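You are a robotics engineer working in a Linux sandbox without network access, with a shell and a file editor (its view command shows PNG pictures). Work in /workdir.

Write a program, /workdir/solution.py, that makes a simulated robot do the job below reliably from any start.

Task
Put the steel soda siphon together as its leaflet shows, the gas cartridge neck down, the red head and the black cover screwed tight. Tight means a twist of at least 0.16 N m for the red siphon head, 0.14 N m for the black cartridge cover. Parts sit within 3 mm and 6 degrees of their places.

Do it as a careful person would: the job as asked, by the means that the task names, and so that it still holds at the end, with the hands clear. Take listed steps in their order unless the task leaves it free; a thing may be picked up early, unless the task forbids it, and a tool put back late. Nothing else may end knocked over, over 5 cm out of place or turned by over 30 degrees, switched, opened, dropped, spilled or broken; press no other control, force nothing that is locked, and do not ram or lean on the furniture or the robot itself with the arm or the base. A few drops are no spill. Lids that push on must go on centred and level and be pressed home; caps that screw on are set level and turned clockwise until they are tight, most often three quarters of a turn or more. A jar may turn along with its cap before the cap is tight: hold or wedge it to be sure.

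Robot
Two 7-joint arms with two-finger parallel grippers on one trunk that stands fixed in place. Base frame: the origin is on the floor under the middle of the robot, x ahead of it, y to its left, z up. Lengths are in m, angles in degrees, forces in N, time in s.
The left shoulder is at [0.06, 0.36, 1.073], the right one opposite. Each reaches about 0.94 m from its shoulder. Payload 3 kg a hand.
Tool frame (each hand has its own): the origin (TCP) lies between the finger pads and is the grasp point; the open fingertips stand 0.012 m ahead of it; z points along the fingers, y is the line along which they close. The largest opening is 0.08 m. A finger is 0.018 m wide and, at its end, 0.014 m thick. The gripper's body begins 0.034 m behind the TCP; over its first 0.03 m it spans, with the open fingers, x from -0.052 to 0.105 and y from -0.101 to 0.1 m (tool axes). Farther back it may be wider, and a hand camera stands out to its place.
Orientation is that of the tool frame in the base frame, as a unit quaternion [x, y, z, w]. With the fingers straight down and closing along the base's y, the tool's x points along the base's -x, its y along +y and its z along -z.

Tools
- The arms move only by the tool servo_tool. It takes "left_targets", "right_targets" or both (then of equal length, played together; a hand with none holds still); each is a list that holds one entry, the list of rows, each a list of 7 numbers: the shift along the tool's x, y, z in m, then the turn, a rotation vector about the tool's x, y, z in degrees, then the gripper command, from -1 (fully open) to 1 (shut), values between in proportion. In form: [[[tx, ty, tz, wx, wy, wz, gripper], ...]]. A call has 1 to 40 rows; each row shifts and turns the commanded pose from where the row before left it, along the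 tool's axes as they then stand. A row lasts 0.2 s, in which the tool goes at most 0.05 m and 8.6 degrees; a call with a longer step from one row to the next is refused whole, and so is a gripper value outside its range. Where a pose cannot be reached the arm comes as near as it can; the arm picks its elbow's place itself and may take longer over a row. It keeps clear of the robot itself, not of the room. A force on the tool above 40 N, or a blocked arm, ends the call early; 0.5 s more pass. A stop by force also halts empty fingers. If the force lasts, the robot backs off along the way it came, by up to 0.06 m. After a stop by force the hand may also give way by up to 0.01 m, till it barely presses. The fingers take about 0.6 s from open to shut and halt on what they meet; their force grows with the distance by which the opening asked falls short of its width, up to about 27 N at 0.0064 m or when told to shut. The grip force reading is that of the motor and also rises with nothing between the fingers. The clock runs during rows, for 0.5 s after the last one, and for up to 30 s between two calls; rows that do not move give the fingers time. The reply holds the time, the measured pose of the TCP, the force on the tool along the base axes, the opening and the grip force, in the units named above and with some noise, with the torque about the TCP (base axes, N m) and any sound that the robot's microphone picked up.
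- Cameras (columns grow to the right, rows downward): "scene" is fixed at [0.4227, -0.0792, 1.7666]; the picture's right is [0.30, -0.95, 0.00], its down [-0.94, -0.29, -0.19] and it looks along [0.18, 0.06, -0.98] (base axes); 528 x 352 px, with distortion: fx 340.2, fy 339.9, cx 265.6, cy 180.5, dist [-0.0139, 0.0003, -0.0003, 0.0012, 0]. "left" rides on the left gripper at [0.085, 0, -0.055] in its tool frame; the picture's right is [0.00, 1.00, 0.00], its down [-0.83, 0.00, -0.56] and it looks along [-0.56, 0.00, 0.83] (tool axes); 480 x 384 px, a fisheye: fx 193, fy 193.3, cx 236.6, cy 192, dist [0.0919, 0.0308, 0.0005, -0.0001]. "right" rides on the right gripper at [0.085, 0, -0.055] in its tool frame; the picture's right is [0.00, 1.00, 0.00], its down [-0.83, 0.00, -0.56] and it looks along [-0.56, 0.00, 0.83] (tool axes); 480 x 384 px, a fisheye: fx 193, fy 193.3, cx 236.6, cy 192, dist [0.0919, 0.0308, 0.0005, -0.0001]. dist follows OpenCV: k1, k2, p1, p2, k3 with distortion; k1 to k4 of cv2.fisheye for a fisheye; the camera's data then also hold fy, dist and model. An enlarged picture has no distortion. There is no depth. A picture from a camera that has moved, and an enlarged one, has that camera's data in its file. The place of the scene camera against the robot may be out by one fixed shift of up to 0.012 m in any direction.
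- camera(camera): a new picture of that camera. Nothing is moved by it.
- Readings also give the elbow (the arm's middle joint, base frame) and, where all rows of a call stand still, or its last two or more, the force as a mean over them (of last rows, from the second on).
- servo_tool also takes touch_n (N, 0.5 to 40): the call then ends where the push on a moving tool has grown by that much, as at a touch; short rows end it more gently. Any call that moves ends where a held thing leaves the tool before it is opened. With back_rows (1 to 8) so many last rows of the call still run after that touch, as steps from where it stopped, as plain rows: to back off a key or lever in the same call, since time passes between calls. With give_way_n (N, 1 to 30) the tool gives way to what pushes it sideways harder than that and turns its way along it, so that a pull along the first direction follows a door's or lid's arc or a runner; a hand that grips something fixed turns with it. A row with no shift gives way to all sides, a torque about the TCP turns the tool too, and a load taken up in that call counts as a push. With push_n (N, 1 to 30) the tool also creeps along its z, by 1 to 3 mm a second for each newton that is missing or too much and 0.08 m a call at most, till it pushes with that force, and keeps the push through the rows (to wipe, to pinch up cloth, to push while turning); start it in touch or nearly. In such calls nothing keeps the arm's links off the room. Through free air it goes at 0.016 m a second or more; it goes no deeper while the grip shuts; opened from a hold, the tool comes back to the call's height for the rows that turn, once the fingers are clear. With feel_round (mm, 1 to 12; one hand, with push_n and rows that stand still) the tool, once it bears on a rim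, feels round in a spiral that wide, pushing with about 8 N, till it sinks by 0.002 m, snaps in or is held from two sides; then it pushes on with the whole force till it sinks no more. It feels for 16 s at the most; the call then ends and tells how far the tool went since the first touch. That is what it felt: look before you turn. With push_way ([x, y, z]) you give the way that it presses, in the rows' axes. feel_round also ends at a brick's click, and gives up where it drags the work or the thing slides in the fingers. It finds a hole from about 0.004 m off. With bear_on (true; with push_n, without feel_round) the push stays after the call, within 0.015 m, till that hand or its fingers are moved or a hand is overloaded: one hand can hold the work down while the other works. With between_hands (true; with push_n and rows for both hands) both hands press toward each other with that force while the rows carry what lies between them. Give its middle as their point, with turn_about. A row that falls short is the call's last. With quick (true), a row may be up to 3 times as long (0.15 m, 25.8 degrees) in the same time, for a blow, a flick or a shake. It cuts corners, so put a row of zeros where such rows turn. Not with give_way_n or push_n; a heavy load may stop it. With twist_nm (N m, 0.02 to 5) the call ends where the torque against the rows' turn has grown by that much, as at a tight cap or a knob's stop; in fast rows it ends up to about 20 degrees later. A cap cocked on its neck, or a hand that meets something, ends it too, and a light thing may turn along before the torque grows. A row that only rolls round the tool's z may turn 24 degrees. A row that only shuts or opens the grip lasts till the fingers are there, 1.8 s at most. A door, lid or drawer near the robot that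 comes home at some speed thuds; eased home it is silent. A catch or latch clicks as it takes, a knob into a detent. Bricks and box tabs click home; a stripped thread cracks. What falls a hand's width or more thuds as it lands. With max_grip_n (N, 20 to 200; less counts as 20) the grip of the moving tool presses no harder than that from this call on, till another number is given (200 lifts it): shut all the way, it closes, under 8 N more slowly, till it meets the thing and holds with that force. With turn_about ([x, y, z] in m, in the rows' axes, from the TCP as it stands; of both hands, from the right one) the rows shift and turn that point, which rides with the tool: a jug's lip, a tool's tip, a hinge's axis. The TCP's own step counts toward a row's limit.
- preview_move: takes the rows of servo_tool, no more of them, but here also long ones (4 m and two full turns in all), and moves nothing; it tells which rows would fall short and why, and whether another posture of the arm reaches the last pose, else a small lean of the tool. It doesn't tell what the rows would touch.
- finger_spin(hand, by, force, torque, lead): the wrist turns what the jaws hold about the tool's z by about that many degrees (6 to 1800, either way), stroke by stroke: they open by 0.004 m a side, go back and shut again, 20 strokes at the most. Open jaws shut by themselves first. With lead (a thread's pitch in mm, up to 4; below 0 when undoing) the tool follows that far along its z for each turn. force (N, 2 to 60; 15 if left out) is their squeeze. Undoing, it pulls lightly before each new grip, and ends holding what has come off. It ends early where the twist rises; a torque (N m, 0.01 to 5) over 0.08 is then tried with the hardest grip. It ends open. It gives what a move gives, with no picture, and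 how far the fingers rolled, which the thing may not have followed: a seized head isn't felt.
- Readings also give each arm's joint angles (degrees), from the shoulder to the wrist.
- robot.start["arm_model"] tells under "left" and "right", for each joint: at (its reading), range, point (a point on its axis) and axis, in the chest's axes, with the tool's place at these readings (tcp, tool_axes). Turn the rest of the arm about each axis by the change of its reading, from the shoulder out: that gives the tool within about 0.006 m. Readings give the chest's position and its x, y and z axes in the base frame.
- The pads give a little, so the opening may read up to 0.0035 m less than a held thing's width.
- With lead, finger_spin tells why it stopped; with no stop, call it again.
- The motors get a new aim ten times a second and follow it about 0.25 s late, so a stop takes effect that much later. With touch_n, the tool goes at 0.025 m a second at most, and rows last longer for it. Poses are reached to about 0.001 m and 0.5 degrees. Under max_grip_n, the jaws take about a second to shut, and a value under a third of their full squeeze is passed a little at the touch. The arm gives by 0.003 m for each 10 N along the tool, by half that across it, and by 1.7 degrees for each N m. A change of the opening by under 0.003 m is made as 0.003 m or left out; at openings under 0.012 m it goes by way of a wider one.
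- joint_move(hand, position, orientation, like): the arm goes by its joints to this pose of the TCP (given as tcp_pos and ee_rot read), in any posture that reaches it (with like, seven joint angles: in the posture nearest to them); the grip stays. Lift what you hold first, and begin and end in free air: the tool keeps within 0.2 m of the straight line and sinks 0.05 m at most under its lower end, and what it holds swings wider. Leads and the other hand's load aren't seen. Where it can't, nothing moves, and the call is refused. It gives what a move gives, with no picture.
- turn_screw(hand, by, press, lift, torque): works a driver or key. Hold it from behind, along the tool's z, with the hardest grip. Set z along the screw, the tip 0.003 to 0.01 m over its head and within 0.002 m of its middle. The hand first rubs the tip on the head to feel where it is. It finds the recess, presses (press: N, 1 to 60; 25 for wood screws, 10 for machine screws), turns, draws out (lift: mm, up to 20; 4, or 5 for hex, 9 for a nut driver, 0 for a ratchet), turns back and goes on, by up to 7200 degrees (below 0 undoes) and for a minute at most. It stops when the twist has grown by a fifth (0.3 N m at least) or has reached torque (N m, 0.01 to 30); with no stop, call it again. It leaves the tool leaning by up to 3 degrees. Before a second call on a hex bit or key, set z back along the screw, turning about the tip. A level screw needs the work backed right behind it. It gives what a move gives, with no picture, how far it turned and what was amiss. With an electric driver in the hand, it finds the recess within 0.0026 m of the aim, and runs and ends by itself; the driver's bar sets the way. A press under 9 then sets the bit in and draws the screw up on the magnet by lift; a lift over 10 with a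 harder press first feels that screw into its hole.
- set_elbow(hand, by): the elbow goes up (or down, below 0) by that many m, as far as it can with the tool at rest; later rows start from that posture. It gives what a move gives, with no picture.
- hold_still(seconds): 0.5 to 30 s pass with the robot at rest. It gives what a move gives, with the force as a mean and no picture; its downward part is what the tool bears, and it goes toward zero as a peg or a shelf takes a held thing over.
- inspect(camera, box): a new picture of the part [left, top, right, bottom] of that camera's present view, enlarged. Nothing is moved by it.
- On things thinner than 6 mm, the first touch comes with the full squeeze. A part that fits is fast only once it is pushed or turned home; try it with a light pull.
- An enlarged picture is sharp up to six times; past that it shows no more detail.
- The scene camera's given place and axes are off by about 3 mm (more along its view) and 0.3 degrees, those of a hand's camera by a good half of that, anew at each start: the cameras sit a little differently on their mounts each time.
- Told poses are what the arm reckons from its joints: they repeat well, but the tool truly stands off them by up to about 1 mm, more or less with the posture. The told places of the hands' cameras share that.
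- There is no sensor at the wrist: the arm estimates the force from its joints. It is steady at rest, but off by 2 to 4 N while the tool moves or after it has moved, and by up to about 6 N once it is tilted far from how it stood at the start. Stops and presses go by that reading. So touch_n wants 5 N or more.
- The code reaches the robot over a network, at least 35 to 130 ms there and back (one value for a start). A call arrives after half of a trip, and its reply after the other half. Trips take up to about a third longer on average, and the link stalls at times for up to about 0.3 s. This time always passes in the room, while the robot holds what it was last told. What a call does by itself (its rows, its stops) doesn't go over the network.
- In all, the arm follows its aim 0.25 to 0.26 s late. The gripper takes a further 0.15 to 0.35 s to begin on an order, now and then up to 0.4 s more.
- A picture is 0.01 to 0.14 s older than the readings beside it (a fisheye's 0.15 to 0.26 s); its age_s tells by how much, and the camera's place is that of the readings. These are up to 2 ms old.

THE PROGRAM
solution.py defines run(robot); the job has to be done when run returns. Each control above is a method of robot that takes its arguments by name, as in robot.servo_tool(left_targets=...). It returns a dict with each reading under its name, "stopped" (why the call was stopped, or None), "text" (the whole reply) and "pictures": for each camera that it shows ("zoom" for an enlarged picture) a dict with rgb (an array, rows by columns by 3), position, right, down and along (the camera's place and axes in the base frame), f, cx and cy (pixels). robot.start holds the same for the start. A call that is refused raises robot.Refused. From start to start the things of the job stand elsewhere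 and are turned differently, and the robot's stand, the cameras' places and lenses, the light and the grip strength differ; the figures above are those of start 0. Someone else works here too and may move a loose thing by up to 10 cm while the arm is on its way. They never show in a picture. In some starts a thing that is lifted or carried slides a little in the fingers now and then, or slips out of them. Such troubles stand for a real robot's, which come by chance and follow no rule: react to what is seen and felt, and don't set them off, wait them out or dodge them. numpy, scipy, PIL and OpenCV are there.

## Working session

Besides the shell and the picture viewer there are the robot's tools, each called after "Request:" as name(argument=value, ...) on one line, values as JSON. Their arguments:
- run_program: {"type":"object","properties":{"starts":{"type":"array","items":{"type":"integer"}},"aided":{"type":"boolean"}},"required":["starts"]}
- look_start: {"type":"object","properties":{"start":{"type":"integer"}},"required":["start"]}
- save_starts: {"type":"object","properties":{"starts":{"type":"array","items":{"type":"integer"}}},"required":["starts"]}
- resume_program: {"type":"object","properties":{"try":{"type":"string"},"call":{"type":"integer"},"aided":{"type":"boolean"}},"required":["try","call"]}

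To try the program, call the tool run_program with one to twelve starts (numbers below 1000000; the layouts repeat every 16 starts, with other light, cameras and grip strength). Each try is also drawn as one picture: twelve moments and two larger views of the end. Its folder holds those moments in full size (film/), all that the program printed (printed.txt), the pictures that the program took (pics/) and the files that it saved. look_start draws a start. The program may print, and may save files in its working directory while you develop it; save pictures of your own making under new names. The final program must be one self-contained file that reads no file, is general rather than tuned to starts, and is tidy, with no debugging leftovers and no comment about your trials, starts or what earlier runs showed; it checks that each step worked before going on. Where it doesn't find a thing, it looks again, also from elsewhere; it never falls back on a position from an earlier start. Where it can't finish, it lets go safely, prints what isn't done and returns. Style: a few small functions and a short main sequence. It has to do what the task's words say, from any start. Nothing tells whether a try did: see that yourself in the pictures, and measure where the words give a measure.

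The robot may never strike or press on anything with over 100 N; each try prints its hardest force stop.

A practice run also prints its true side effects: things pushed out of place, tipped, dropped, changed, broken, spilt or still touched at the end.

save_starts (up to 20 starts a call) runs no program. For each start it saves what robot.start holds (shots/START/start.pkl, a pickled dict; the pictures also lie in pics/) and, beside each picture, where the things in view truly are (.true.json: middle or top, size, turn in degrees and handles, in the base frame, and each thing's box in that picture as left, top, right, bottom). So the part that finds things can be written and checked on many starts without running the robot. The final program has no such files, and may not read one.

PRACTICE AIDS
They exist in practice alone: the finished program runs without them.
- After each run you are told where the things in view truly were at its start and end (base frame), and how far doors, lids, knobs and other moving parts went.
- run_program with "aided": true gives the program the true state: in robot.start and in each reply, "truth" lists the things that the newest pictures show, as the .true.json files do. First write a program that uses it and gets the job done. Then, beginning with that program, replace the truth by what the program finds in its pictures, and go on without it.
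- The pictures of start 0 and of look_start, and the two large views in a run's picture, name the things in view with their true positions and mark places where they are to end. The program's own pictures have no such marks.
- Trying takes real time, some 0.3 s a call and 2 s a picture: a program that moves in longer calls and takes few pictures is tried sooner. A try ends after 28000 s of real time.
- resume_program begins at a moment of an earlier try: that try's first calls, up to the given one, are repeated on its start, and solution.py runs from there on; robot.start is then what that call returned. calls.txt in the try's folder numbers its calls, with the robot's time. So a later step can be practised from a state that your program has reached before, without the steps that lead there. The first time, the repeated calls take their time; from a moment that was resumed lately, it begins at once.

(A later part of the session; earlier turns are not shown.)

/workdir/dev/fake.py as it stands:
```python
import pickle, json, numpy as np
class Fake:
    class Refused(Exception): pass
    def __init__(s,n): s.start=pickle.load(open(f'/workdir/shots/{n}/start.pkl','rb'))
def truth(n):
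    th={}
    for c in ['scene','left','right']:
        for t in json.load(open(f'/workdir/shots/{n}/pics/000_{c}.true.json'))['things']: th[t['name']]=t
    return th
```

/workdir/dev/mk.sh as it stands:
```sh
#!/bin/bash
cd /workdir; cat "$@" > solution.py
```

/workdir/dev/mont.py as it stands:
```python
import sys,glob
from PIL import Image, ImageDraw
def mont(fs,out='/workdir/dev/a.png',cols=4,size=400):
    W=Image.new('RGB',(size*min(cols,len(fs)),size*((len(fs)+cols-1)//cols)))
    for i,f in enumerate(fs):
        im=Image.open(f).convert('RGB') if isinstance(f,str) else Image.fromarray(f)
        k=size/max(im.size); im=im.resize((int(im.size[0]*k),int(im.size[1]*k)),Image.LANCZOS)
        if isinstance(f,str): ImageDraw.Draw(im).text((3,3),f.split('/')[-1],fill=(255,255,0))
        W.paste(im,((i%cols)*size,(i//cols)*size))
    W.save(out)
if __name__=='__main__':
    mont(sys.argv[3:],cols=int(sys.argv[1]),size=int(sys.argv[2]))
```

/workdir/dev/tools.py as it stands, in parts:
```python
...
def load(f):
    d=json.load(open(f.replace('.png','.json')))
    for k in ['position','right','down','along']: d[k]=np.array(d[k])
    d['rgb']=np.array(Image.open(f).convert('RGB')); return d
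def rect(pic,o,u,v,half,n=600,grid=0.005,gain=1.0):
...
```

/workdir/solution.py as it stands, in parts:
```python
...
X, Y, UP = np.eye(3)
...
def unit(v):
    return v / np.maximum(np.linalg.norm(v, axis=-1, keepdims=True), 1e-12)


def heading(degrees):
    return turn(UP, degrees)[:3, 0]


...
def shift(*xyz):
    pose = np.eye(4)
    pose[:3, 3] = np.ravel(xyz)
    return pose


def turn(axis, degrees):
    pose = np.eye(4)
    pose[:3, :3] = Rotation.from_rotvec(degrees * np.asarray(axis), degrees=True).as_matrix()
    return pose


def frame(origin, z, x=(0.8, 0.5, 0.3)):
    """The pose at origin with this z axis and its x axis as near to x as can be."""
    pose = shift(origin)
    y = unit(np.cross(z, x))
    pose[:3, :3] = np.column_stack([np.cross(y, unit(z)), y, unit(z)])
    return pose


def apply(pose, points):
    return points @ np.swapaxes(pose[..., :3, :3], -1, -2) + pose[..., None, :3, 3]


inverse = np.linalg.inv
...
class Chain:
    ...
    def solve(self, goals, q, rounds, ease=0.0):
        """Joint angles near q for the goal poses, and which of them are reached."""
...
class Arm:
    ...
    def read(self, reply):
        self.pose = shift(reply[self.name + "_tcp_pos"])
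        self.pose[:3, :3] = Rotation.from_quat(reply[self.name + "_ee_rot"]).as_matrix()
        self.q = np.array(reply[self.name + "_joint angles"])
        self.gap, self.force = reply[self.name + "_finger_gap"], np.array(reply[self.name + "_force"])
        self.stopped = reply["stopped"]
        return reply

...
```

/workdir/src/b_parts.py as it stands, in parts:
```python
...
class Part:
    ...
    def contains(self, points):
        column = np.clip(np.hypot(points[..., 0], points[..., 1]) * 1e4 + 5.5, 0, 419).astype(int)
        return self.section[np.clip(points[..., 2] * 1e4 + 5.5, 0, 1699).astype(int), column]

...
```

Request:
run_program(starts=[16,17,18,19,20,21,22,23], aided=true)

```text
start 16: the program ran to its end; ended at 22 s after 32 calls; force stops 0; side effects: none; picture: runs/010_start16/film.png
truly, at the start (base frame, m): steel siphon flask middle [0.619, -0.069, 0.822], turned 106.0 degrees; white level sleeve middle [0.736, 0.046, 0.864], turned -88.0 degrees; blue riser tube middle [0.792, 0.048, 0.824], turned -88.0 degrees; siphon gasket middle [0.758, -0.229, 0.744], turned 133.0 degrees; brass gas valve middle [0.541, -0.176, 0.756], turned 177.0 degrees; gas cartridge middle [0.618, 0.142, 0.773], turned -106.0 degrees; red siphon head middle [0.788, -0.126, 0.76], turned 85.0 degrees; black cartridge cover middle [0.538, -0.056, 0.756], turned -92.0 degrees; empanada middle [0.597, 0.275, 0.759], turned -86.0 degrees; tube holder middle [0.764, 0.047, 0.81], turned -88.0 degrees; empanada middle [0.68, 0.275, 0.759], turned -93.0 degrees; cartridge holder middle [0.655, -0.165, 0.753], turned -90.0 degrees; baking tray middle [0.675, 0.275, 0.745], turned -90.0 degrees; empanada middle [0.763, 0.275, 0.759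], turned -88.0 degrees; empanada box inner wall middle [0.675, 0.393, 0.741], turned to 0.0 degrees (shut 90.0, open 0.0); empanada box left front ear middle [0.546, 0.442, 0.741], turned to -0.0 degrees (shut 90.0, open 0.0)
truly, at the end (base frame, m): steel siphon flask middle [0.619, -0.069, 0.822], turned 106.0 degrees; white level sleeve middle [0.736, 0.046, 0.864], turned -88.0 degrees; blue riser tube middle [0.792, 0.048, 0.824], turned -88.0 degrees; siphon gasket middle [0.758, -0.229, 0.744], turned 133.0 degrees; brass gas valve middle [0.541, -0.176, 0.756], turned 177.0 degrees; gas cartridge middle [0.618, 0.142, 0.773], turned -106.0 degrees; red siphon head middle [0.788, -0.126, 0.76], turned 85.0 degrees; black cartridge cover middle [0.538, -0.056, 0.756], turned -92.0 degrees; tube holder middle [0.764, 0.047, 0.81], turned -88.0 degrees; empanada middle [0.763, 0.275, 0.759], turned -88.0 degrees; empanada middle [0.68, 0.275, 0.759], turned -93.0 degrees; cartridge holder middle [0.655, -0.165, 0.753], turned -90.0 degrees; baking tray middle [0.675, 0.275, 0.745], turned -90.0 degrees; soda siphon leaflet middle [0.987, 0.048, 0.873], turned -84.0 degrees; empanada middle [0.597, 0.275, 0.759], turned -86.0 degrees; empanada box inner wall middle [0.675, 0.393, 0.741], turned to 0.0 degrees (shut 90.0, open 0.0)
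truly, parts that move: empanada box inner wall turns from 90 (shut) to 0 (open) degrees: 0 at the start, 0 to 0 on the way, 0 at the end; empanada box left front ear turns from 90 (shut) to 0 (open) degrees: -0 at the start, -0 to -0 on the way, -0 at the end; empanada box wall top turns from 90 (shut) to 0 (open) degrees: -0 at the start, -0 to -0 on the way, -0 at the end

start 17: the program ran to its end; ended at 19 s after 32 calls; force stops 0; side effects: none; picture: runs/010_start17/film.png
truly, at the start (base frame, m): steel siphon flask middle [0.741, 0.052, 0.822], turned -168.0 degrees; white level sleeve middle [0.758, 0.164, 0.864], turned -95.0 degrees; blue riser tube middle [0.814, 0.159, 0.824], turned -95.0 degrees; siphon gasket middle [0.743, 0.256, 0.744], turned 14.0 degrees; brass gas valve middle [0.631, -0.097, 0.756], turned 44.0 degrees; gas cartridge middle [0.886, 0.183, 0.773], turned 83.0 degrees; red siphon head middle [0.624, 0.079, 0.772], turned -74.0 degrees; black cartridge cover middle [0.878, 0.05, 0.756], turned 33.0 degrees; empanada middle [0.697, 0.375, 0.759], turned -86.0 degrees; tube holder middle [0.786, 0.161, 0.81], turned -95.0 degrees; empanada middle [0.78, 0.375, 0.759], turned -93.0 degrees; baking tray middle [0.775, 0.375, 0.745], turned -90.0 degrees; empanada box left front ear middle [0.646, 0.542, 0.741], turned to -0.0 degrees (shut 90.0, open 0.0); cartridge holder middle [0.755, -0.065, 0.753], turned -90.0 degrees; empanada box inner wall middle [0.775, 0.493, 0.741], turned to 0.0 degrees (shut 90.0, open 0.0); empanada middle [0.863, 0.375, 0.759], turned -88.0 degrees
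truly, at the end (base frame, m): steel siphon flask middle [0.741, 0.052, 0.822], turned -168.0 degrees; white level sleeve middle [0.758, 0.164, 0.864], turned -95.0 degrees; blue riser tube middle [0.814, 0.159, 0.824], turned -95.0 degrees; siphon gasket middle [0.743, 0.256, 0.744], turned 14.0 degrees; brass gas valve middle [0.631, -0.097, 0.756], turned 44.0 degrees; gas cartridge middle [0.886, 0.183, 0.773], turned 83.0 degrees; red siphon head middle [0.624, 0.079, 0.772], turned -74.0 degrees; black cartridge cover middle [0.878, 0.05, 0.756], turned 33.0 degrees; tube holder middle [0.786, 0.161, 0.81], turned -95.0 degrees; cartridge holder middle [0.755, -0.065, 0.753], turned -90.0 degrees; empanada middle [0.78, 0.375, 0.759], turned -93.0 degrees; empanada middle [0.697, 0.375, 0.759], turned -86.0 degrees; empanada middle [0.863, 0.375, 0.759], turned -88.0 degrees; baking tray middle [0.775, 0.375, 0.745], turned -90.0 degrees; soda siphon leaflet middle [1.081, 0.105, 0.873], turned -80.0 degrees
truly, parts that move: empanada box left front ear turns from 90 (shut) to 0 (open) degrees: -0 at the start, -0 to -0 on the way, -0 at the end; empanada box inner wall turns from 90 (shut) to 0 (open) degrees: 0 at the start, 0 to 0 on the way, 0 at the end

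start 18: the program ran to its end; ended at 22 s after 32 calls; force stops 0; side effects: none; picture: runs/010_start18/film.png
truly, at the start (base frame, m): steel siphon flask middle [0.715, 0.042, 0.822], turned -87.0 degrees; white level sleeve middle [0.747, 0.194, 0.864], turned -105.0 degrees; blue riser tube middle [0.801, 0.179, 0.824], turned -105.0 degrees; siphon gasket middle [0.798, 0.075, 0.744], turned 173.0 degrees; brass gas valve middle [0.603, 0.257, 0.756], turned 75.0 degrees; gas cartridge middle [0.854, 0.07, 0.773], turned 26.0 degrees; red siphon head middle [0.605, 0.128, 0.76], turned -144.0 degrees; black cartridge cover middle [0.803, -0.068, 0.756], turned 179.0 degrees; empanada middle [0.647, 0.375, 0.759], turned -86.0 degrees; empanada middle [0.73, 0.375, 0.759], turned -93.0 degrees; empanada box left front ear middle [0.596, 0.542, 0.741], turned to -0.0 degrees (shut 90.0, open 0.0); baking tray middle [0.725, 0.375, 0.745], turned -90.0 degrees; cartridge holder middle [0.705, -0.065, 0.753], turned -90.0 degrees; tube holder middle [0.774, 0.187, 0.81], turned -105.0 degrees; empanada box inner wall middle [0.725, 0.493, 0.741], turned to 0.0 degrees (shut 90.0, open 0.0); empanada box wall top middle [0.725, 0.518, 0.741], turned to -0.0 degrees (shut 90.0, open 0.0)
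truly, at the end (base frame, m): steel siphon flask middle [0.715, 0.042, 0.822], turned -87.0 degrees; white level sleeve middle [0.747, 0.194, 0.864], turned -105.0 degrees; blue riser tube middle [0.801, 0.179, 0.824], turned -105.0 degrees; siphon gasket middle [0.798, 0.075, 0.744], turned 173.0 degrees; brass gas valve middle [0.603, 0.257, 0.756], turned 75.0 degrees; gas cartridge middle [0.854, 0.07, 0.773], turned 26.0 degrees; red siphon head middle [0.605, 0.128, 0.76], turned -144.0 degrees; black cartridge cover middle [0.803, -0.068, 0.756], turned 179.0 degrees; tube holder middle [0.774, 0.187, 0.81], turned -105.0 degrees; cartridge holder middle [0.705, -0.065, 0.753], turned -90.0 degrees; soda siphon leaflet middle [1.008, 0.108, 0.873], turned -90.0 degrees; empanada middle [0.813, 0.375, 0.759], turned -88.0 degrees; empanada middle [0.73, 0.375, 0.759], turned -93.0 degrees; baking tray middle [0.725, 0.375, 0.745], turned -90.0 degrees; empanada middle [0.647, 0.375, 0.759], turned -86.0 degrees
truly, parts that move: empanada box left front ear turns from 90 (shut) to 0 (open) degrees: -0 at the start, -0 to -0 on the way, -0 at the end; empanada box inner wall turns from 90 (shut) to 0 (open) degrees: 0 at the start, 0 to 0 on the way, 0 at the end; empanada box wall top turns from 90 (shut) to 0 (open) degrees: -0 at the start, -0 to -0 on the way, -0 at the end

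start 19: the program ran to its end; ended at 23 s after 33 calls; force stops 0; side effects: none; picture: runs/010_start19/film.png
truly, at the start (base frame, m): steel siphon flask middle [0.677, 0.096, 0.822], turned 23.0 degrees; white level sleeve middle [0.733, 0.208, 0.864], turned -89.0 degrees; blue riser tube middle [0.789, 0.209, 0.824], turned -89.0 degrees; siphon gasket middle [0.751, -0.095, 0.744], turned -176.0 degrees; brass gas valve middle [0.811, 0.074, 0.756], turned 162.0 degrees; gas cartridge middle [0.783, 0.025, 0.773], turned 71.0 degrees; red siphon head middle [0.547, 0.13, 0.76], turned -171.0 degrees; black cartridge cover middle [0.605, 0.236, 0.756], turned 65.0 degrees; empanada middle [0.597, 0.425, 0.759], turned -86.0 degrees; tube holder middle [0.761, 0.208, 0.81], turned -89.0 degrees; cartridge holder middle [0.655, -0.015, 0.753], turned -90.0 degrees; empanada middle [0.68, 0.425, 0.759], turned -93.0 degrees; baking tray middle [0.675, 0.425, 0.745], turned -90.0 degrees
truly, at the end (base frame, m): steel siphon flask middle [0.677, 0.096, 0.822], turned 23.0 degrees; white level sleeve middle [0.733, 0.208, 0.864], turned -89.0 degrees; blue riser tube middle [0.789, 0.209, 0.824], turned -89.0 degrees; siphon gasket middle [0.751, -0.095, 0.744], turned -176.0 degrees; brass gas valve middle [0.811, 0.074, 0.756], turned 162.0 degrees; gas cartridge middle [0.783, 0.025, 0.773], turned 71.0 degrees; red siphon head middle [0.547, 0.13, 0.76], turned -171.0 degrees; black cartridge cover middle [0.605, 0.236, 0.756], turned 65.0 degrees; tube holder middle [0.761, 0.208, 0.81], turned -89.0 degrees; soda siphon leaflet middle [1.005, 0.131, 0.873], turned -104.0 degrees; cartridge holder middle [0.655, -0.015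, 0.753], turned -90.0 degrees; empanada middle [0.763, 0.425, 0.759], turned -88.0 degrees; empanada middle [0.68, 0.425, 0.759], turned -93.0 degrees; baking tray middle [0.675, 0.425, 0.745], turned -90.0 degrees; empanada middle [0.597, 0.425, 0.759], turned -86.0 degrees

start 20: the program ran to its end; ended at 19 s after 32 calls; force stops 0; side effects: none; picture: runs/010_start20/film.png
truly, at the start (base frame, m): steel siphon flask middle [0.758, -0.093, 0.822], turned -93.0 degrees; white level sleeve middle [0.69, 0.036, 0.864], turned -61.0 degrees; blue riser tube middle [0.739, 0.062, 0.824], turned -61.0 degrees; siphon gasket middle [0.568, 0.03, 0.744], turned 82.0 degrees; brass gas valve middle [0.872, 0.007, 0.756], turned -16.0 degrees; gas cartridge middle [0.561, -0.055, 0.773], turned 160.0 degrees; red siphon head middle [0.609, -0.143, 0.76], turned -93.0 degrees; black cartridge cover middle [0.797, -0.175, 0.756], turned 177.0 degrees; cartridge holder middle [0.705, -0.215, 0.753], turned -90.0 degrees; empanada middle [0.647, 0.225, 0.759], turned -86.0 degrees; tube holder middle [0.714, 0.049, 0.81], turned -61.0 degrees; empanada middle [0.73, 0.225, 0.759], turned -93.0 degrees; empanada box left front ear middle [0.596, 0.392, 0.741], turned to -0.0 degrees (shut 90.0, open 0.0); baking tray middle [0.725, 0.225, 0.745], turned -90.0 degrees
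truly, at the end (base frame, m): steel siphon flask middle [0.758, -0.093, 0.822], turned -93.0 degrees; white level sleeve middle [0.69, 0.036, 0.864], turned -61.0 degrees; blue riser tube middle [0.739, 0.062, 0.824], turned -61.0 degrees; siphon gasket middle [0.568, 0.03, 0.744], turned 82.0 degrees; brass gas valve middle [0.872, 0.007, 0.756], turned -16.0 degrees; gas cartridge middle [0.561, -0.055, 0.773], turned 160.0 degrees; red siphon head middle [0.609, -0.143, 0.76], turned -93.0 degrees; black cartridge cover middle [0.797, -0.175, 0.756], turned 177.0 degrees; empanada middle [0.813, 0.225, 0.759], turned -88.0 degrees; empanada middle [0.73, 0.225, 0.759], turned -93.0 degrees; tube holder middle [0.714, 0.049, 0.81], turned -61.0 degrees; cartridge holder middle [0.705, -0.215, 0.753], turned -90.0 degrees; baking tray middle [0.725, 0.225, 0.745], turned -90.0 degrees; empanada middle [0.647, 0.225, 0.759], turned -86.0 degrees; empanada box inner wall middle [0.725, 0.343, 0.741], turned to 0.0 degrees (shut 90.0, open 0.0); soda siphon leaflet middle [1.029, -0.039, 0.873], turned -92.0 degrees
truly, parts that move: empanada box left front ear turns from 90 (shut) to 0 (open) degrees: -0 at the start, -0 to -0 on the way, -0 at the end; empanada box inner wall turns from 90 (shut) to 0 (open) degrees: 0 at the start, 0 to 0 on the way, 0 at the end; empanada box wall top turns from 90 (shut) to 0 (open) degrees: -0 at the start, -0 to -0 on the way, -0 at the end

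start 21: the program ran to its end; ended at 22 s after 32 calls; force stops 0; side effects: none; picture: runs/010_start21/film.png
truly, at the start (base frame, m): steel siphon flask middle [0.745, 0.031, 0.822], turned -160.0 degrees; white level sleeve middle [0.777, 0.173, 0.864], turned -77.0 degrees; blue riser tube middle [0.831, 0.186, 0.824], turned -77.0 degrees; siphon gasket middle [0.771, -0.084, 0.744], turned 113.0 degrees; brass gas valve middle [0.723, -0.128, 0.756], turned -162.0 degrees; gas cartridge middle [0.81, -0.149, 0.773], turned -111.0 degrees; red siphon head middle [0.664, 0.147, 0.76], turned 174.0 degrees; black cartridge cover middle [0.839, 0.017, 0.756], turned -95.0 degrees; empanada middle [0.647, 0.375, 0.759], turned -86.0 degrees; tube holder middle [0.804, 0.179, 0.81], turned -77.0 degrees; empanada middle [0.73, 0.375, 0.759], turned -93.0 degrees; baking tray middle [0.725, 0.375, 0.745], turned -90.0 degrees; cartridge holder middle [0.705, -0.065, 0.753], turned -90.0 degrees; empanada middle [0.813, 0.375, 0.759], turned -88.0 degrees; empanada box inner wall middle [0.725, 0.493, 0.741], turned to 0.0 degrees (shut 90.0, open 0.0); empanada box wall top middle [0.725, 0.518, 0.741], turned to -0.0 degrees (shut 90.0, open 0.0)
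truly, at the end (base frame, m): steel siphon flask middle [0.745, 0.031, 0.822], turned -160.0 degrees; white level sleeve middle [0.777, 0.173, 0.864], turned -77.0 degrees; blue riser tube middle [0.831, 0.186, 0.824], turned -77.0 degrees; siphon gasket middle [0.771, -0.084, 0.744], turned 113.0 degrees; brass gas valve middle [0.723, -0.128, 0.756], turned -162.0 degrees; gas cartridge middle [0.81, -0.149, 0.773], turned -111.0 degrees; red siphon head middle [0.664, 0.147, 0.76], turned 174.0 degrees; black cartridge cover middle [0.839, 0.017, 0.756], turned -95.0 degrees; tube holder middle [0.804, 0.179, 0.81], turned -77.0 degrees; cartridge holder middle [0.705, -0.065, 0.753], turned -90.0 degrees; soda siphon leaflet middle [1.016, 0.164, 0.873], turned -83.0 degrees; empanada middle [0.813, 0.375, 0.759], turned -88.0 degrees; empanada middle [0.73, 0.375, 0.759], turned -93.0 degrees; baking tray middle [0.725, 0.375, 0.745], turned -90.0 degrees; empanada middle [0.647, 0.375, 0.759], turned -86.0 degrees
truly, parts that move: empanada box inner wall turns from 90 (shut) to 0 (open) degrees: 0 at the start, 0 to 0 on the way, 0 at the end; empanada box wall top turns from 90 (shut) to 0 (open) degrees: -0 at the start, -0 to -0 on the way, -0 at the end

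start 22: the program ran to its end; ended at 21 s after 32 calls; force stops 0; side effects: none; picture: runs/010_start22/film.png
truly, at the start (base frame, m): steel siphon flask middle [0.58, 0.02, 0.822], turned -88.0 degrees; white level sleeve middle [0.715, 0.217, 0.864], turned -106.0 degrees; blue riser tube middle [0.769, 0.202, 0.824], turned -106.0 degrees; siphon gasket middle [0.724, 0.066, 0.744], turned -24.0 degrees; brass gas valve middle [0.709, -0.065, 0.756], turned -19.0 degrees; gas cartridge middle [0.663, 0.075, 0.773], turned 44.0 degrees; red siphon head middle [0.594, 0.141, 0.76], turned -82.0 degrees; black cartridge cover middle [0.601, 0.242, 0.756], turned 12.0 degrees; cartridge holder middle [0.655, -0.065, 0.753], turned -90.0 degrees; empanada middle [0.597, 0.375, 0.759], turned -86.0 degrees; tube holder middle [0.742, 0.209, 0.81], turned -106.0 degrees; empanada middle [0.68, 0.375, 0.759], turned -93.0 degrees; baking tray middle [0.675, 0.375, 0.745], turned -90.0 degrees; empanada middle [0.763, 0.375, 0.759], turned -88.0 degrees; empanada box left front ear middle [0.546, 0.542, 0.741], turned to -0.0 degrees (shut 90.0, open 0.0); empanada box inner wall middle [0.675, 0.493, 0.741], turned to 0.0 degrees (shut 90.0, open 0.0)
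truly, at the end (base frame, m): steel siphon flask middle [0.58, 0.02, 0.822], turned -88.0 degrees; white level sleeve middle [0.715, 0.217, 0.864], turned -106.0 degrees; blue riser tube middle [0.769, 0.202, 0.824], turned -106.0 degrees; siphon gasket middle [0.724, 0.066, 0.744], turned -24.0 degrees; brass gas valve middle [0.709, -0.065, 0.756], turned -19.0 degrees; gas cartridge middle [0.663, 0.075, 0.773], turned 44.0 degrees; red siphon head middle [0.594, 0.141, 0.76], turned -82.0 degrees; black cartridge cover middle [0.601, 0.242, 0.756], turned 12.0 degrees; tube holder middle [0.742, 0.209, 0.81], turned -106.0 degrees; soda siphon leaflet middle [0.99, 0.093, 0.873], turned -96.0 degrees; cartridge holder middle [0.655, -0.065, 0.753], turned -90.0 degrees; empanada middle [0.763, 0.375, 0.759], turned -88.0 degrees; empanada middle [0.68, 0.375, 0.759], turned -93.0 degrees; baking tray middle [0.675, 0.375, 0.745], turned -90.0 degrees; empanada middle [0.597, 0.375, 0.759], turned -86.0 degrees
truly, parts that move: empanada box left front ear turns from 90 (shut) to 0 (open) degrees: -0 at the start, -0 to -0 on the way, -0 at the end; empanada box inner wall turns from 90 (shut) to 0 (open) degrees: 0 at the start, 0 to 0 on the way, 0 at the end

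start 23: the program ran to its end; ended at 20 s after 32 calls; force stops 0; side effects: none; picture: runs/010_start23/film.png
truly, at the start (base frame, m): steel siphon flask middle [0.688, -0.073, 0.822], turned 82.0 degrees; white level sleeve middle [0.637, 0.112, 0.864], turned -94.0 degrees; blue riser tube middle [0.692, 0.108, 0.824], turned -94.0 degrees; siphon gasket middle [0.608, -0.209, 0.744], turned 41.0 degrees; brass gas valve middle [0.832, -0.033, 0.756], turned -166.0 degrees; gas cartridge middle [0.734, -0.248, 0.773], turned -114.0 degrees; red siphon head middle [0.542, 0.059, 0.76], turned -83.0 degrees; black cartridge cover middle [0.823, -0.123, 0.756], turned 144.0 degrees; tube holder middle [0.664, 0.11, 0.81], turned -94.0 degrees; empanada middle [0.647, 0.275, 0.759], turned -86.0 degrees; cartridge holder middle [0.705, -0.165, 0.753], turned -90.0 degrees; empanada middle [0.73, 0.275, 0.759], turned -93.0 degrees; baking tray middle [0.725, 0.275, 0.745], turned -90.0 degrees; empanada middle [0.813, 0.275, 0.759], turned -88.0 degrees; empanada box inner wall middle [0.725, 0.393, 0.741], turned to 0.0 degrees (shut 90.0, open 0.0); empanada box wall top middle [0.725, 0.418, 0.741], turned to -0.0 degrees (shut 90.0, open 0.0)
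truly, at the end (base frame, m): steel siphon flask middle [0.688, -0.073, 0.822], turned 82.0 degrees; white level sleeve middle [0.637, 0.112, 0.864], turned -94.0 degrees; blue riser tube middle [0.692, 0.108, 0.824], turned -94.0 degrees; siphon gasket middle [0.608, -0.209, 0.744], turned 41.0 degrees; brass gas valve middle [0.832, -0.033, 0.756], turned -166.0 degrees; gas cartridge middle [0.734, -0.248, 0.773], turned -114.0 degrees; red siphon head middle [0.542, 0.059, 0.76], turned -83.0 degrees; black cartridge cover middle [0.823, -0.123, 0.756], turned 144.0 degrees; tube holder middle [0.664, 0.11, 0.81], turned -94.0 degrees; empanada middle [0.813, 0.275, 0.759], turned -88.0 degrees; cartridge holder middle [0.705, -0.165, 0.753], turned -90.0 degrees; empanada middle [0.73, 0.275, 0.759], turned -93.0 degrees; baking tray middle [0.725, 0.275, 0.745], turned -90.0 degrees; empanada middle [0.647, 0.275, 0.759], turned -86.0 degrees; soda siphon leaflet middle [1.01, -0.003, 0.873], turned -86.0 degrees; empanada box inner wall middle [0.725, 0.393, 0.741], turned to 0.0 degrees (shut 90.0, open 0.0)
truly, parts that move: empanada box inner wall turns from 90 (shut) to 0 (open) degrees: 0 at the start, 0 to 0 on the way, 0 at the end; empanada box wall top turns from 90 (shut) to 0 (open) degrees: -0 at the start, -0 to -0 on the way, -0 at the end
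```

```bash
cd /workdir; python3 - <<'E'
import sys,pickle,glob; sys.path.insert(0,'/workdir/dev')
from tools import *
ims=[]
X,Y,Z=np.eye(3)
for s in (17,19,20):
    d=pickle.load(open(f'runs/010_start{s}/data.pkl','rb'))
    ims+=[rect(d[k,h,'raw'],[0.72,0.03,0.74],-Y,X,0.36,grid=0,n=460) for k in (0,1) for h in ('left','right')]
mont(ims,cols=4,size=440)
E
```

```text
(no output)
```

View /workdir/dev/a.png

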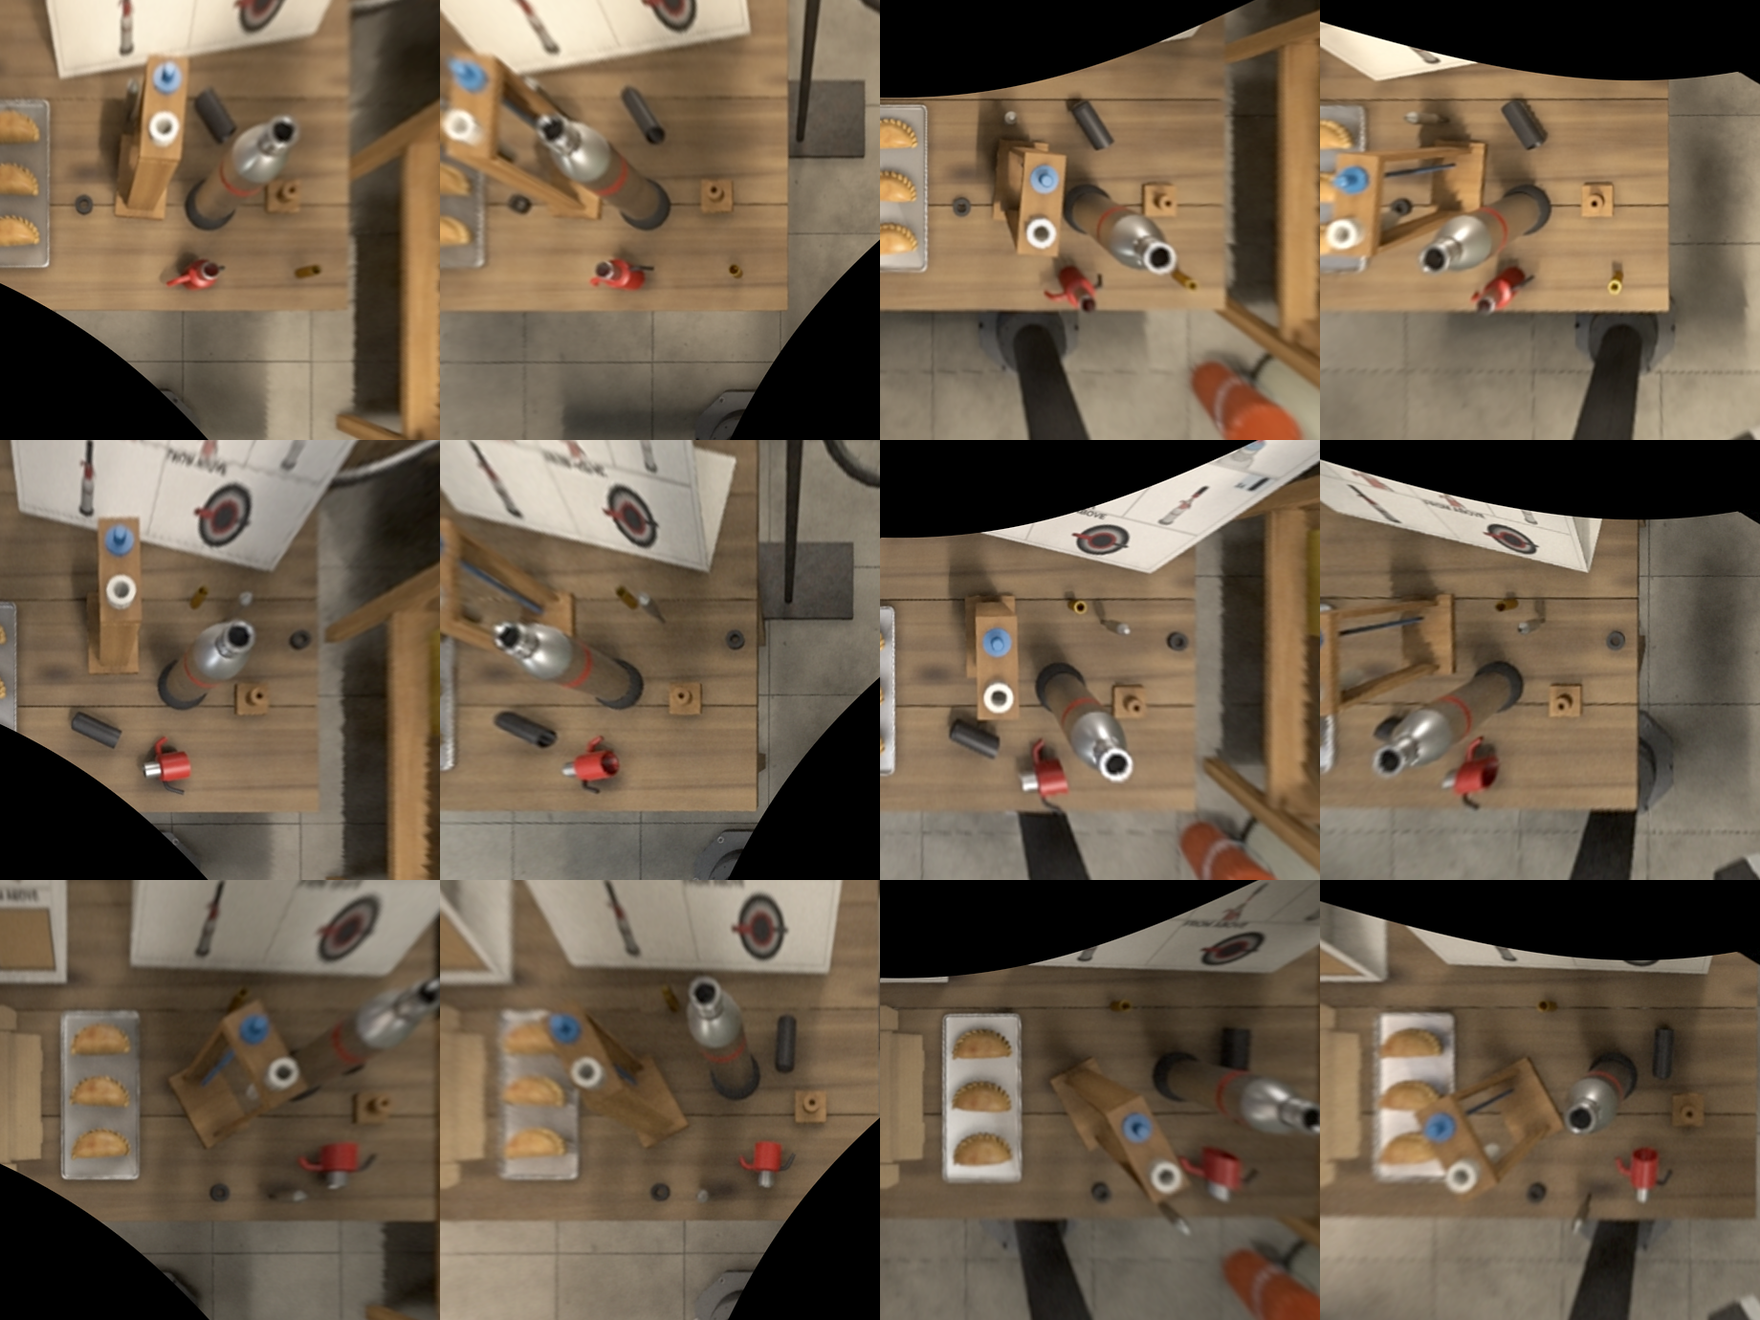

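```bash
cd /workdir
cat > src/c_see.py <<'E'

# ---------------------------------------------------------------- seeing

Thing = namedtuple("Thing", "part pose")
CAMERA = frame((0.085, 0, -0.055), (-0.562, 0, 0.827), Y)   # in the tool's frame


class View:
    """A picture with the place of its camera; shade holds the blocks of the hand that stand in its way."""

    def __init__(self, picture, offset=0.0, shade=()):
        self.lens, self.rgb, self.shade = picture, picture["rgb"].astype(np.float32), shade
        self.pose = frame(np.add(picture["position"], offset), np.array(picture["along"]), picture["right"])
        self.eye = self.pose[:3, 3]

    def project(self, points):
        x, y, z = np.moveaxis((points - self.eye) @ self.pose[:3, :3], -1, 0)
        if self.lens.get("model") == "fisheye":
            off = np.hypot(x, y) + 1e-9
            a = np.arctan2(off, z)
            scale = a * np.polyval([*self.lens["dist"][::-1], 1], a * a) / off
        else:
            scale = 1 / np.maximum(z, 1e-6)
        return np.stack([self.lens["cx"] + self.lens["f"] * scale * x,
                         self.lens["cy"] + self.lens.get("fy", self.lens["f"]) * scale * y], -1)

    def hidden(self, points, things):
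        """Which points lie outside the picture, or behind the hand or one of the things."""
        pixels = self.project(points)
        out = ((pixels < 4) | (pixels > np.array(self.rgb.shape[1::-1]) - 5)).any(1)
        rays = self.eye - points
        near = points[:, None] + unit(rays)[:, None] * np.geomspace(0.0005, 0.2, 90)[:, None]
        for part, pose in things:
            out |= part.contains(apply(inverse(pose), near)).any(1)
        for block in self.shade:
            start, way = apply(inverse(block.pose), points), rays @ block.pose[:3, :3] + 1e-12
            ends = (np.multiply.outer([-1, 1], block.half)[:, None] - start) / way
            out |= np.maximum(ends.min(0).max(1), 0) < np.minimum(ends.max(0).min(1), 1)
        return out


def sample(image, pixels):
    maps = pixels.astype(np.float32).reshape(len(pixels), -1, 2)
    return cv2.remap(image, maps, None, cv2.INTER_LINEAR).reshape(*pixels.shape[:-1], -1)


def edge_scan(view, thing, others, pivot, reach):
    """Edge strength across each visible edge of the thing, and how a small move about the pivot shifts that edge."""
    part, pose = thing
    points, runs = part.edges(apply(inverse(pose), view.eye[None])[0], 0.0012)
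    points, runs = apply(pose, points), runs @ pose[:3, :3].T
    seen = ~view.hidden(points, [thing, *others])
    points, runs = points[seen], runs[seen]
    if not seen.any():
        return np.zeros((0, 2 * SCAN + 1)), np.zeros((0, 6))
    pixels = view.project(points)
    along = unit(view.project(points + 1e-5 * runs) - pixels)
    across = along[:, ::-1] * [1, -1]
    step = max(0.6, reach * view.lens["f"] / np.linalg.norm(points[0] - view.eye) / SCAN)
    image = cv2.GaussianBlur(np.sqrt(view.rgb + 10), None, max(0.9, 0.7 * step))
    grid = (pixels[:, None, None] + across[:, None, None] * step * np.arange(-SCAN - 2, SCAN + 3)[:, None, None]
            + along[:, None, None] * np.linspace(-3, 3, 5)[:, None])
    strips = sample(image, grid).mean(2)
    slope = np.linalg.norm(strips[:, 2:] - strips[:, :-2], axis=2) / min(step, 1.5)
    peaks = (slope[:, 1:-1] >= slope[:, :-2]) & (slope[:, 1:-1] > slope[:, 2:])
    peaks &= ((grid[:, 2:-2, 2] > 3) & (grid[:, 2:-2, 2] < np.array(view.rgb.shape[1::-1]) - 4)).all(-1)
    axes = pivot[:3, :3].T
    moves = [*axes[:, None], *np.cross(axes[:, None], points - pivot[:3, 3])]
    shifts = np.stack([np.sum((view.project(points + 1e-5 * m) - pixels) * across, 1) for m in moves], 1)
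    return peaks * slope[:, 1:-1] ** 2 / (slope[:, 1:-1] ** 2 + EDGE ** 2), shifts / (1e-5 * step)


SCAN, EDGE = 36, 0.25


def fit(thing, views, pivot, doubt, others=()):
    """Moves a thing about the pivot frame, by about doubt (mm and degrees), till its edges lie on the pictures'.

    Returns the thing and the share of its edges that the pictures bear out.
    """
    doubt = np.array(doubt) * np.repeat([0.001, np.pi / 180], 3)
    moved, rng = np.zeros(6), np.random.default_rng(0)
    offsets = np.arange(-SCAN, SCAN + 1.0)
    reach = 2.5 * doubt[:3].max() + doubt[3:].max() * thing.part.length
    for narrow, starts in ((1, 150), (0.4, 40), (0.12, 1), (0, 1)):
        scans = [edge_scan(view, thing, others, pivot, narrow * reach) for view in views]
        edges, shifts = (np.vstack(arrays) for arrays in zip(*scans))
        if len(edges) < 25:
            return thing, 0.0
        shifts = shifts * doubt
        moves = rng.normal(size=(starts, 6)) * narrow * (np.arange(starts) > 0)[:, None]
        for blur in (5, 3, 2, 1.3)[2 * (starts == 1):]:
            kernel = np.exp(-0.5 * ((offsets[:, None] - offsets) / blur) ** 2)
            mass, moment = edges @ kernel, (edges * offsets) @ kernel
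            for _ in range(5):
                at = np.arange(len(edges)), np.clip(moves @ shifts.T + SCAN + 0.5, 0, 2 * SCAN).astype(int)
                weight = np.minimum(mass[at], 1) / (4 * blur ** 2)
                normal = np.einsum("kn,ni,nj->kij", weight, shifts, shifts, optimize=True) + np.eye(6)
                pull = (weight * moment[at] / (mass[at] + 1e-9)) @ shifts - moved
                moves = np.linalg.solve(normal, pull[..., None])[..., 0]
        support = np.minimum(mass[at], 1).mean(1)
        best = np.argmax(support - 0.004 * np.sum((moves + moved) ** 2, 1))
        moved += moves[best]
        step = moves[best] * doubt
        change = pivot @ shift(step[:3]) @ turn(step[3:], 180 / np.pi) @ inverse(pivot)
        thing, pivot = Thing(thing.part, change @ thing.pose), shift(pivot[:3, :3] @ step[:3]) @ pivot
    return thing, support[best]
E
cat > dev/vis.py <<'E'
import sys,pickle,glob,time,re; sys.path[:0]=['/workdir/dev']
from mont import mont
for f in ['a_geom','b_parts','c_see','d_arm']: exec(compile(open(f'/workdir/src/{f}.py').read(),f,'exec'))
np.set_printoptions(suppress=True,precision=2,linewidth=200)
NAMES={'steel siphon flask':FLASK,'white level sleeve':SLEEVE,'blue riser tube':TUBE,'siphon gasket':GASKET,'brass gas valve':VALVE,'gas cartridge':CARTRIDGE,'red siphon head':HEAD,'black cartridge cover':COVER}
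def true_thing(t):
    part=NAMES[t['name']]; c=np.array(t['centre'])
    if t['tilt']<45: return Thing(part,shift(c-UP*part.length/2))
    a=heading(t['yaw']-90*(part is HEAD)); return Thing(part,frame(c-a*part.length/2,a,UP))
def draw(view,things,others=(),gain=1.3):
    im=(255*np.clip(view.rgb/255*gain,0,1)**0.8).astype(np.uint8).copy()
    for th in things:
        P,_=th.part.edges(apply(inverse(th.pose),view.eye[None])[0],0.0012); P=apply(th.pose,P); P=P[~view.hidden(P,[th,*others])]
        for u in view.project(P): cv2.circle(im,(int(u[0]*16),int(u[1]*16)),12,(0,255,0),-1,cv2.LINE_AA,4)
    return im
def centre(th): return apply(th.pose,np.array([[0,0,th.part.length/2]]))[0]
def loadpic(f):
    import json; from PIL import Image
    d=json.load(open(f.replace('.png','.json'))); d['rgb']=np.array(Image.open(f).convert('RGB')); return d
E
cat > dev/t1.py <<'E'
from vis import *
rng=np.random.default_rng(1); ims=[]
for s in range(16,24):
    d=pickle.load(open(f'/workdir/runs/010_start{s}/data.pkl','rb')); line=''
    for n in NAMES:
        if (1,'left',n) not in d: continue
        T=true_thing(d['truth'][n]); views=[View(d[1,h,n]) for h in ('left','right')]
        th=Thing(T.part,shift(*rng.normal(size=2)*0.003,0)@T.pose); t=time.time()
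        out=[fit(th,[v],shift(centre(th)),(4,4,1,0.5,0.5,8)) for v in views]
        line+=f"{T.part.name[-4:]} "+' '.join(f"{q:.2f}/{np.linalg.norm(centre(o)-centre(T))*1000:.0f}" for o,q in out)+' | '
        if s in (17,20): ims+=[draw(views[0],[out[0][0]])] if s==17 else [draw(views[1],[out[1][0]])]
    print(s,line,round(time.time()-t,2))
mont(ims,cols=4,size=440)
E
cd dev; python3 t1.py
```

```text
16 lask 0.43/5 0.47/5 | eeve 0.58/5 0.58/5 | tube 0.62/3 0.68/3 | sket 0.34/5 0.30/2 | alve 0.25/11 0.45/3 | idge 0.64/4 0.59/3 | head 0.53/4 0.43/5 | over 0.62/6 0.24/4 |  0.14
17 lask 0.50/4 0.53/7 | eeve 0.58/2 0.63/7 | tube 0.56/2 0.74/4 | sket 0.34/2 0.16/4 | alve 0.65/2 0.48/3 | idge 0.57/3 0.59/4 | head 0.41/1 0.44/5 | over 0.62/3 0.64/3 |  0.13
18 lask 0.56/8 0.47/3 | eeve 0.60/4 0.60/6 | tube 0.53/2 0.66/3 | sket 0.33/3 0.38/2 | alve 0.49/3 0.64/3 | idge 0.55/1 0.53/1 | head 0.52/2 0.41/3 | over 0.57/3 0.54/1 |  0.14
19 lask 0.47/5 0.49/4 | eeve 0.49/4 0.66/6 | tube 0.47/2 0.76/2 | sket 0.37/1 0.36/1 | alve 0.40/2 0.47/1 | idge 0.58/2 0.54/2 | head 0.41/4 0.52/2 | over 0.57/3 0.29/4 |  0.13
20 lask 0.39/3 0.47/4 | eeve 0.56/4 0.66/4 | tube 0.43/3 0.68/3 | sket 0.43/2 0.46/2 | alve 0.42/1 0.43/2 | idge 0.54/3 0.53/2 | head 0.53/6 0.46/1 | over 0.49/3 0.57/3 |  0.14
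21 lask 0.51/3 0.46/3 | eeve 0.65/4 0.65/5 | tube 0.66/3 0.76/2 | sket 0.41/1 0.40/2 | alve 0.55/2 0.41/2 | idge 0.65/1 0.71/1 | head 0.48/4 0.37/4 | over 0.69/2 0.59/2 |  0.13
22 lask 0.49/5 0.49/3 | eeve 0.53/4 0.65/5 | tube 0.46/3 0.75/1 | sket 0.41/3 0.40/2 | alve 0.50/4 0.46/1 | idge 0.57/3 0.62/1 | head 0.52/3 0.53/2 | over 0.48/3 0.63/1 |  0.12
23 lask 0.43/2 0.52/5 | eeve 0.54/5 0.69/6 | tube 0.48/3 0.65/1 | sket 0.24/6 0.35/1 | alve 0.45/1 0.37/2 | idge 0.61/2 0.49/3 | head 0.25/10 0.45/2 | over 0.54/2 0.63/2 |  0.13
```

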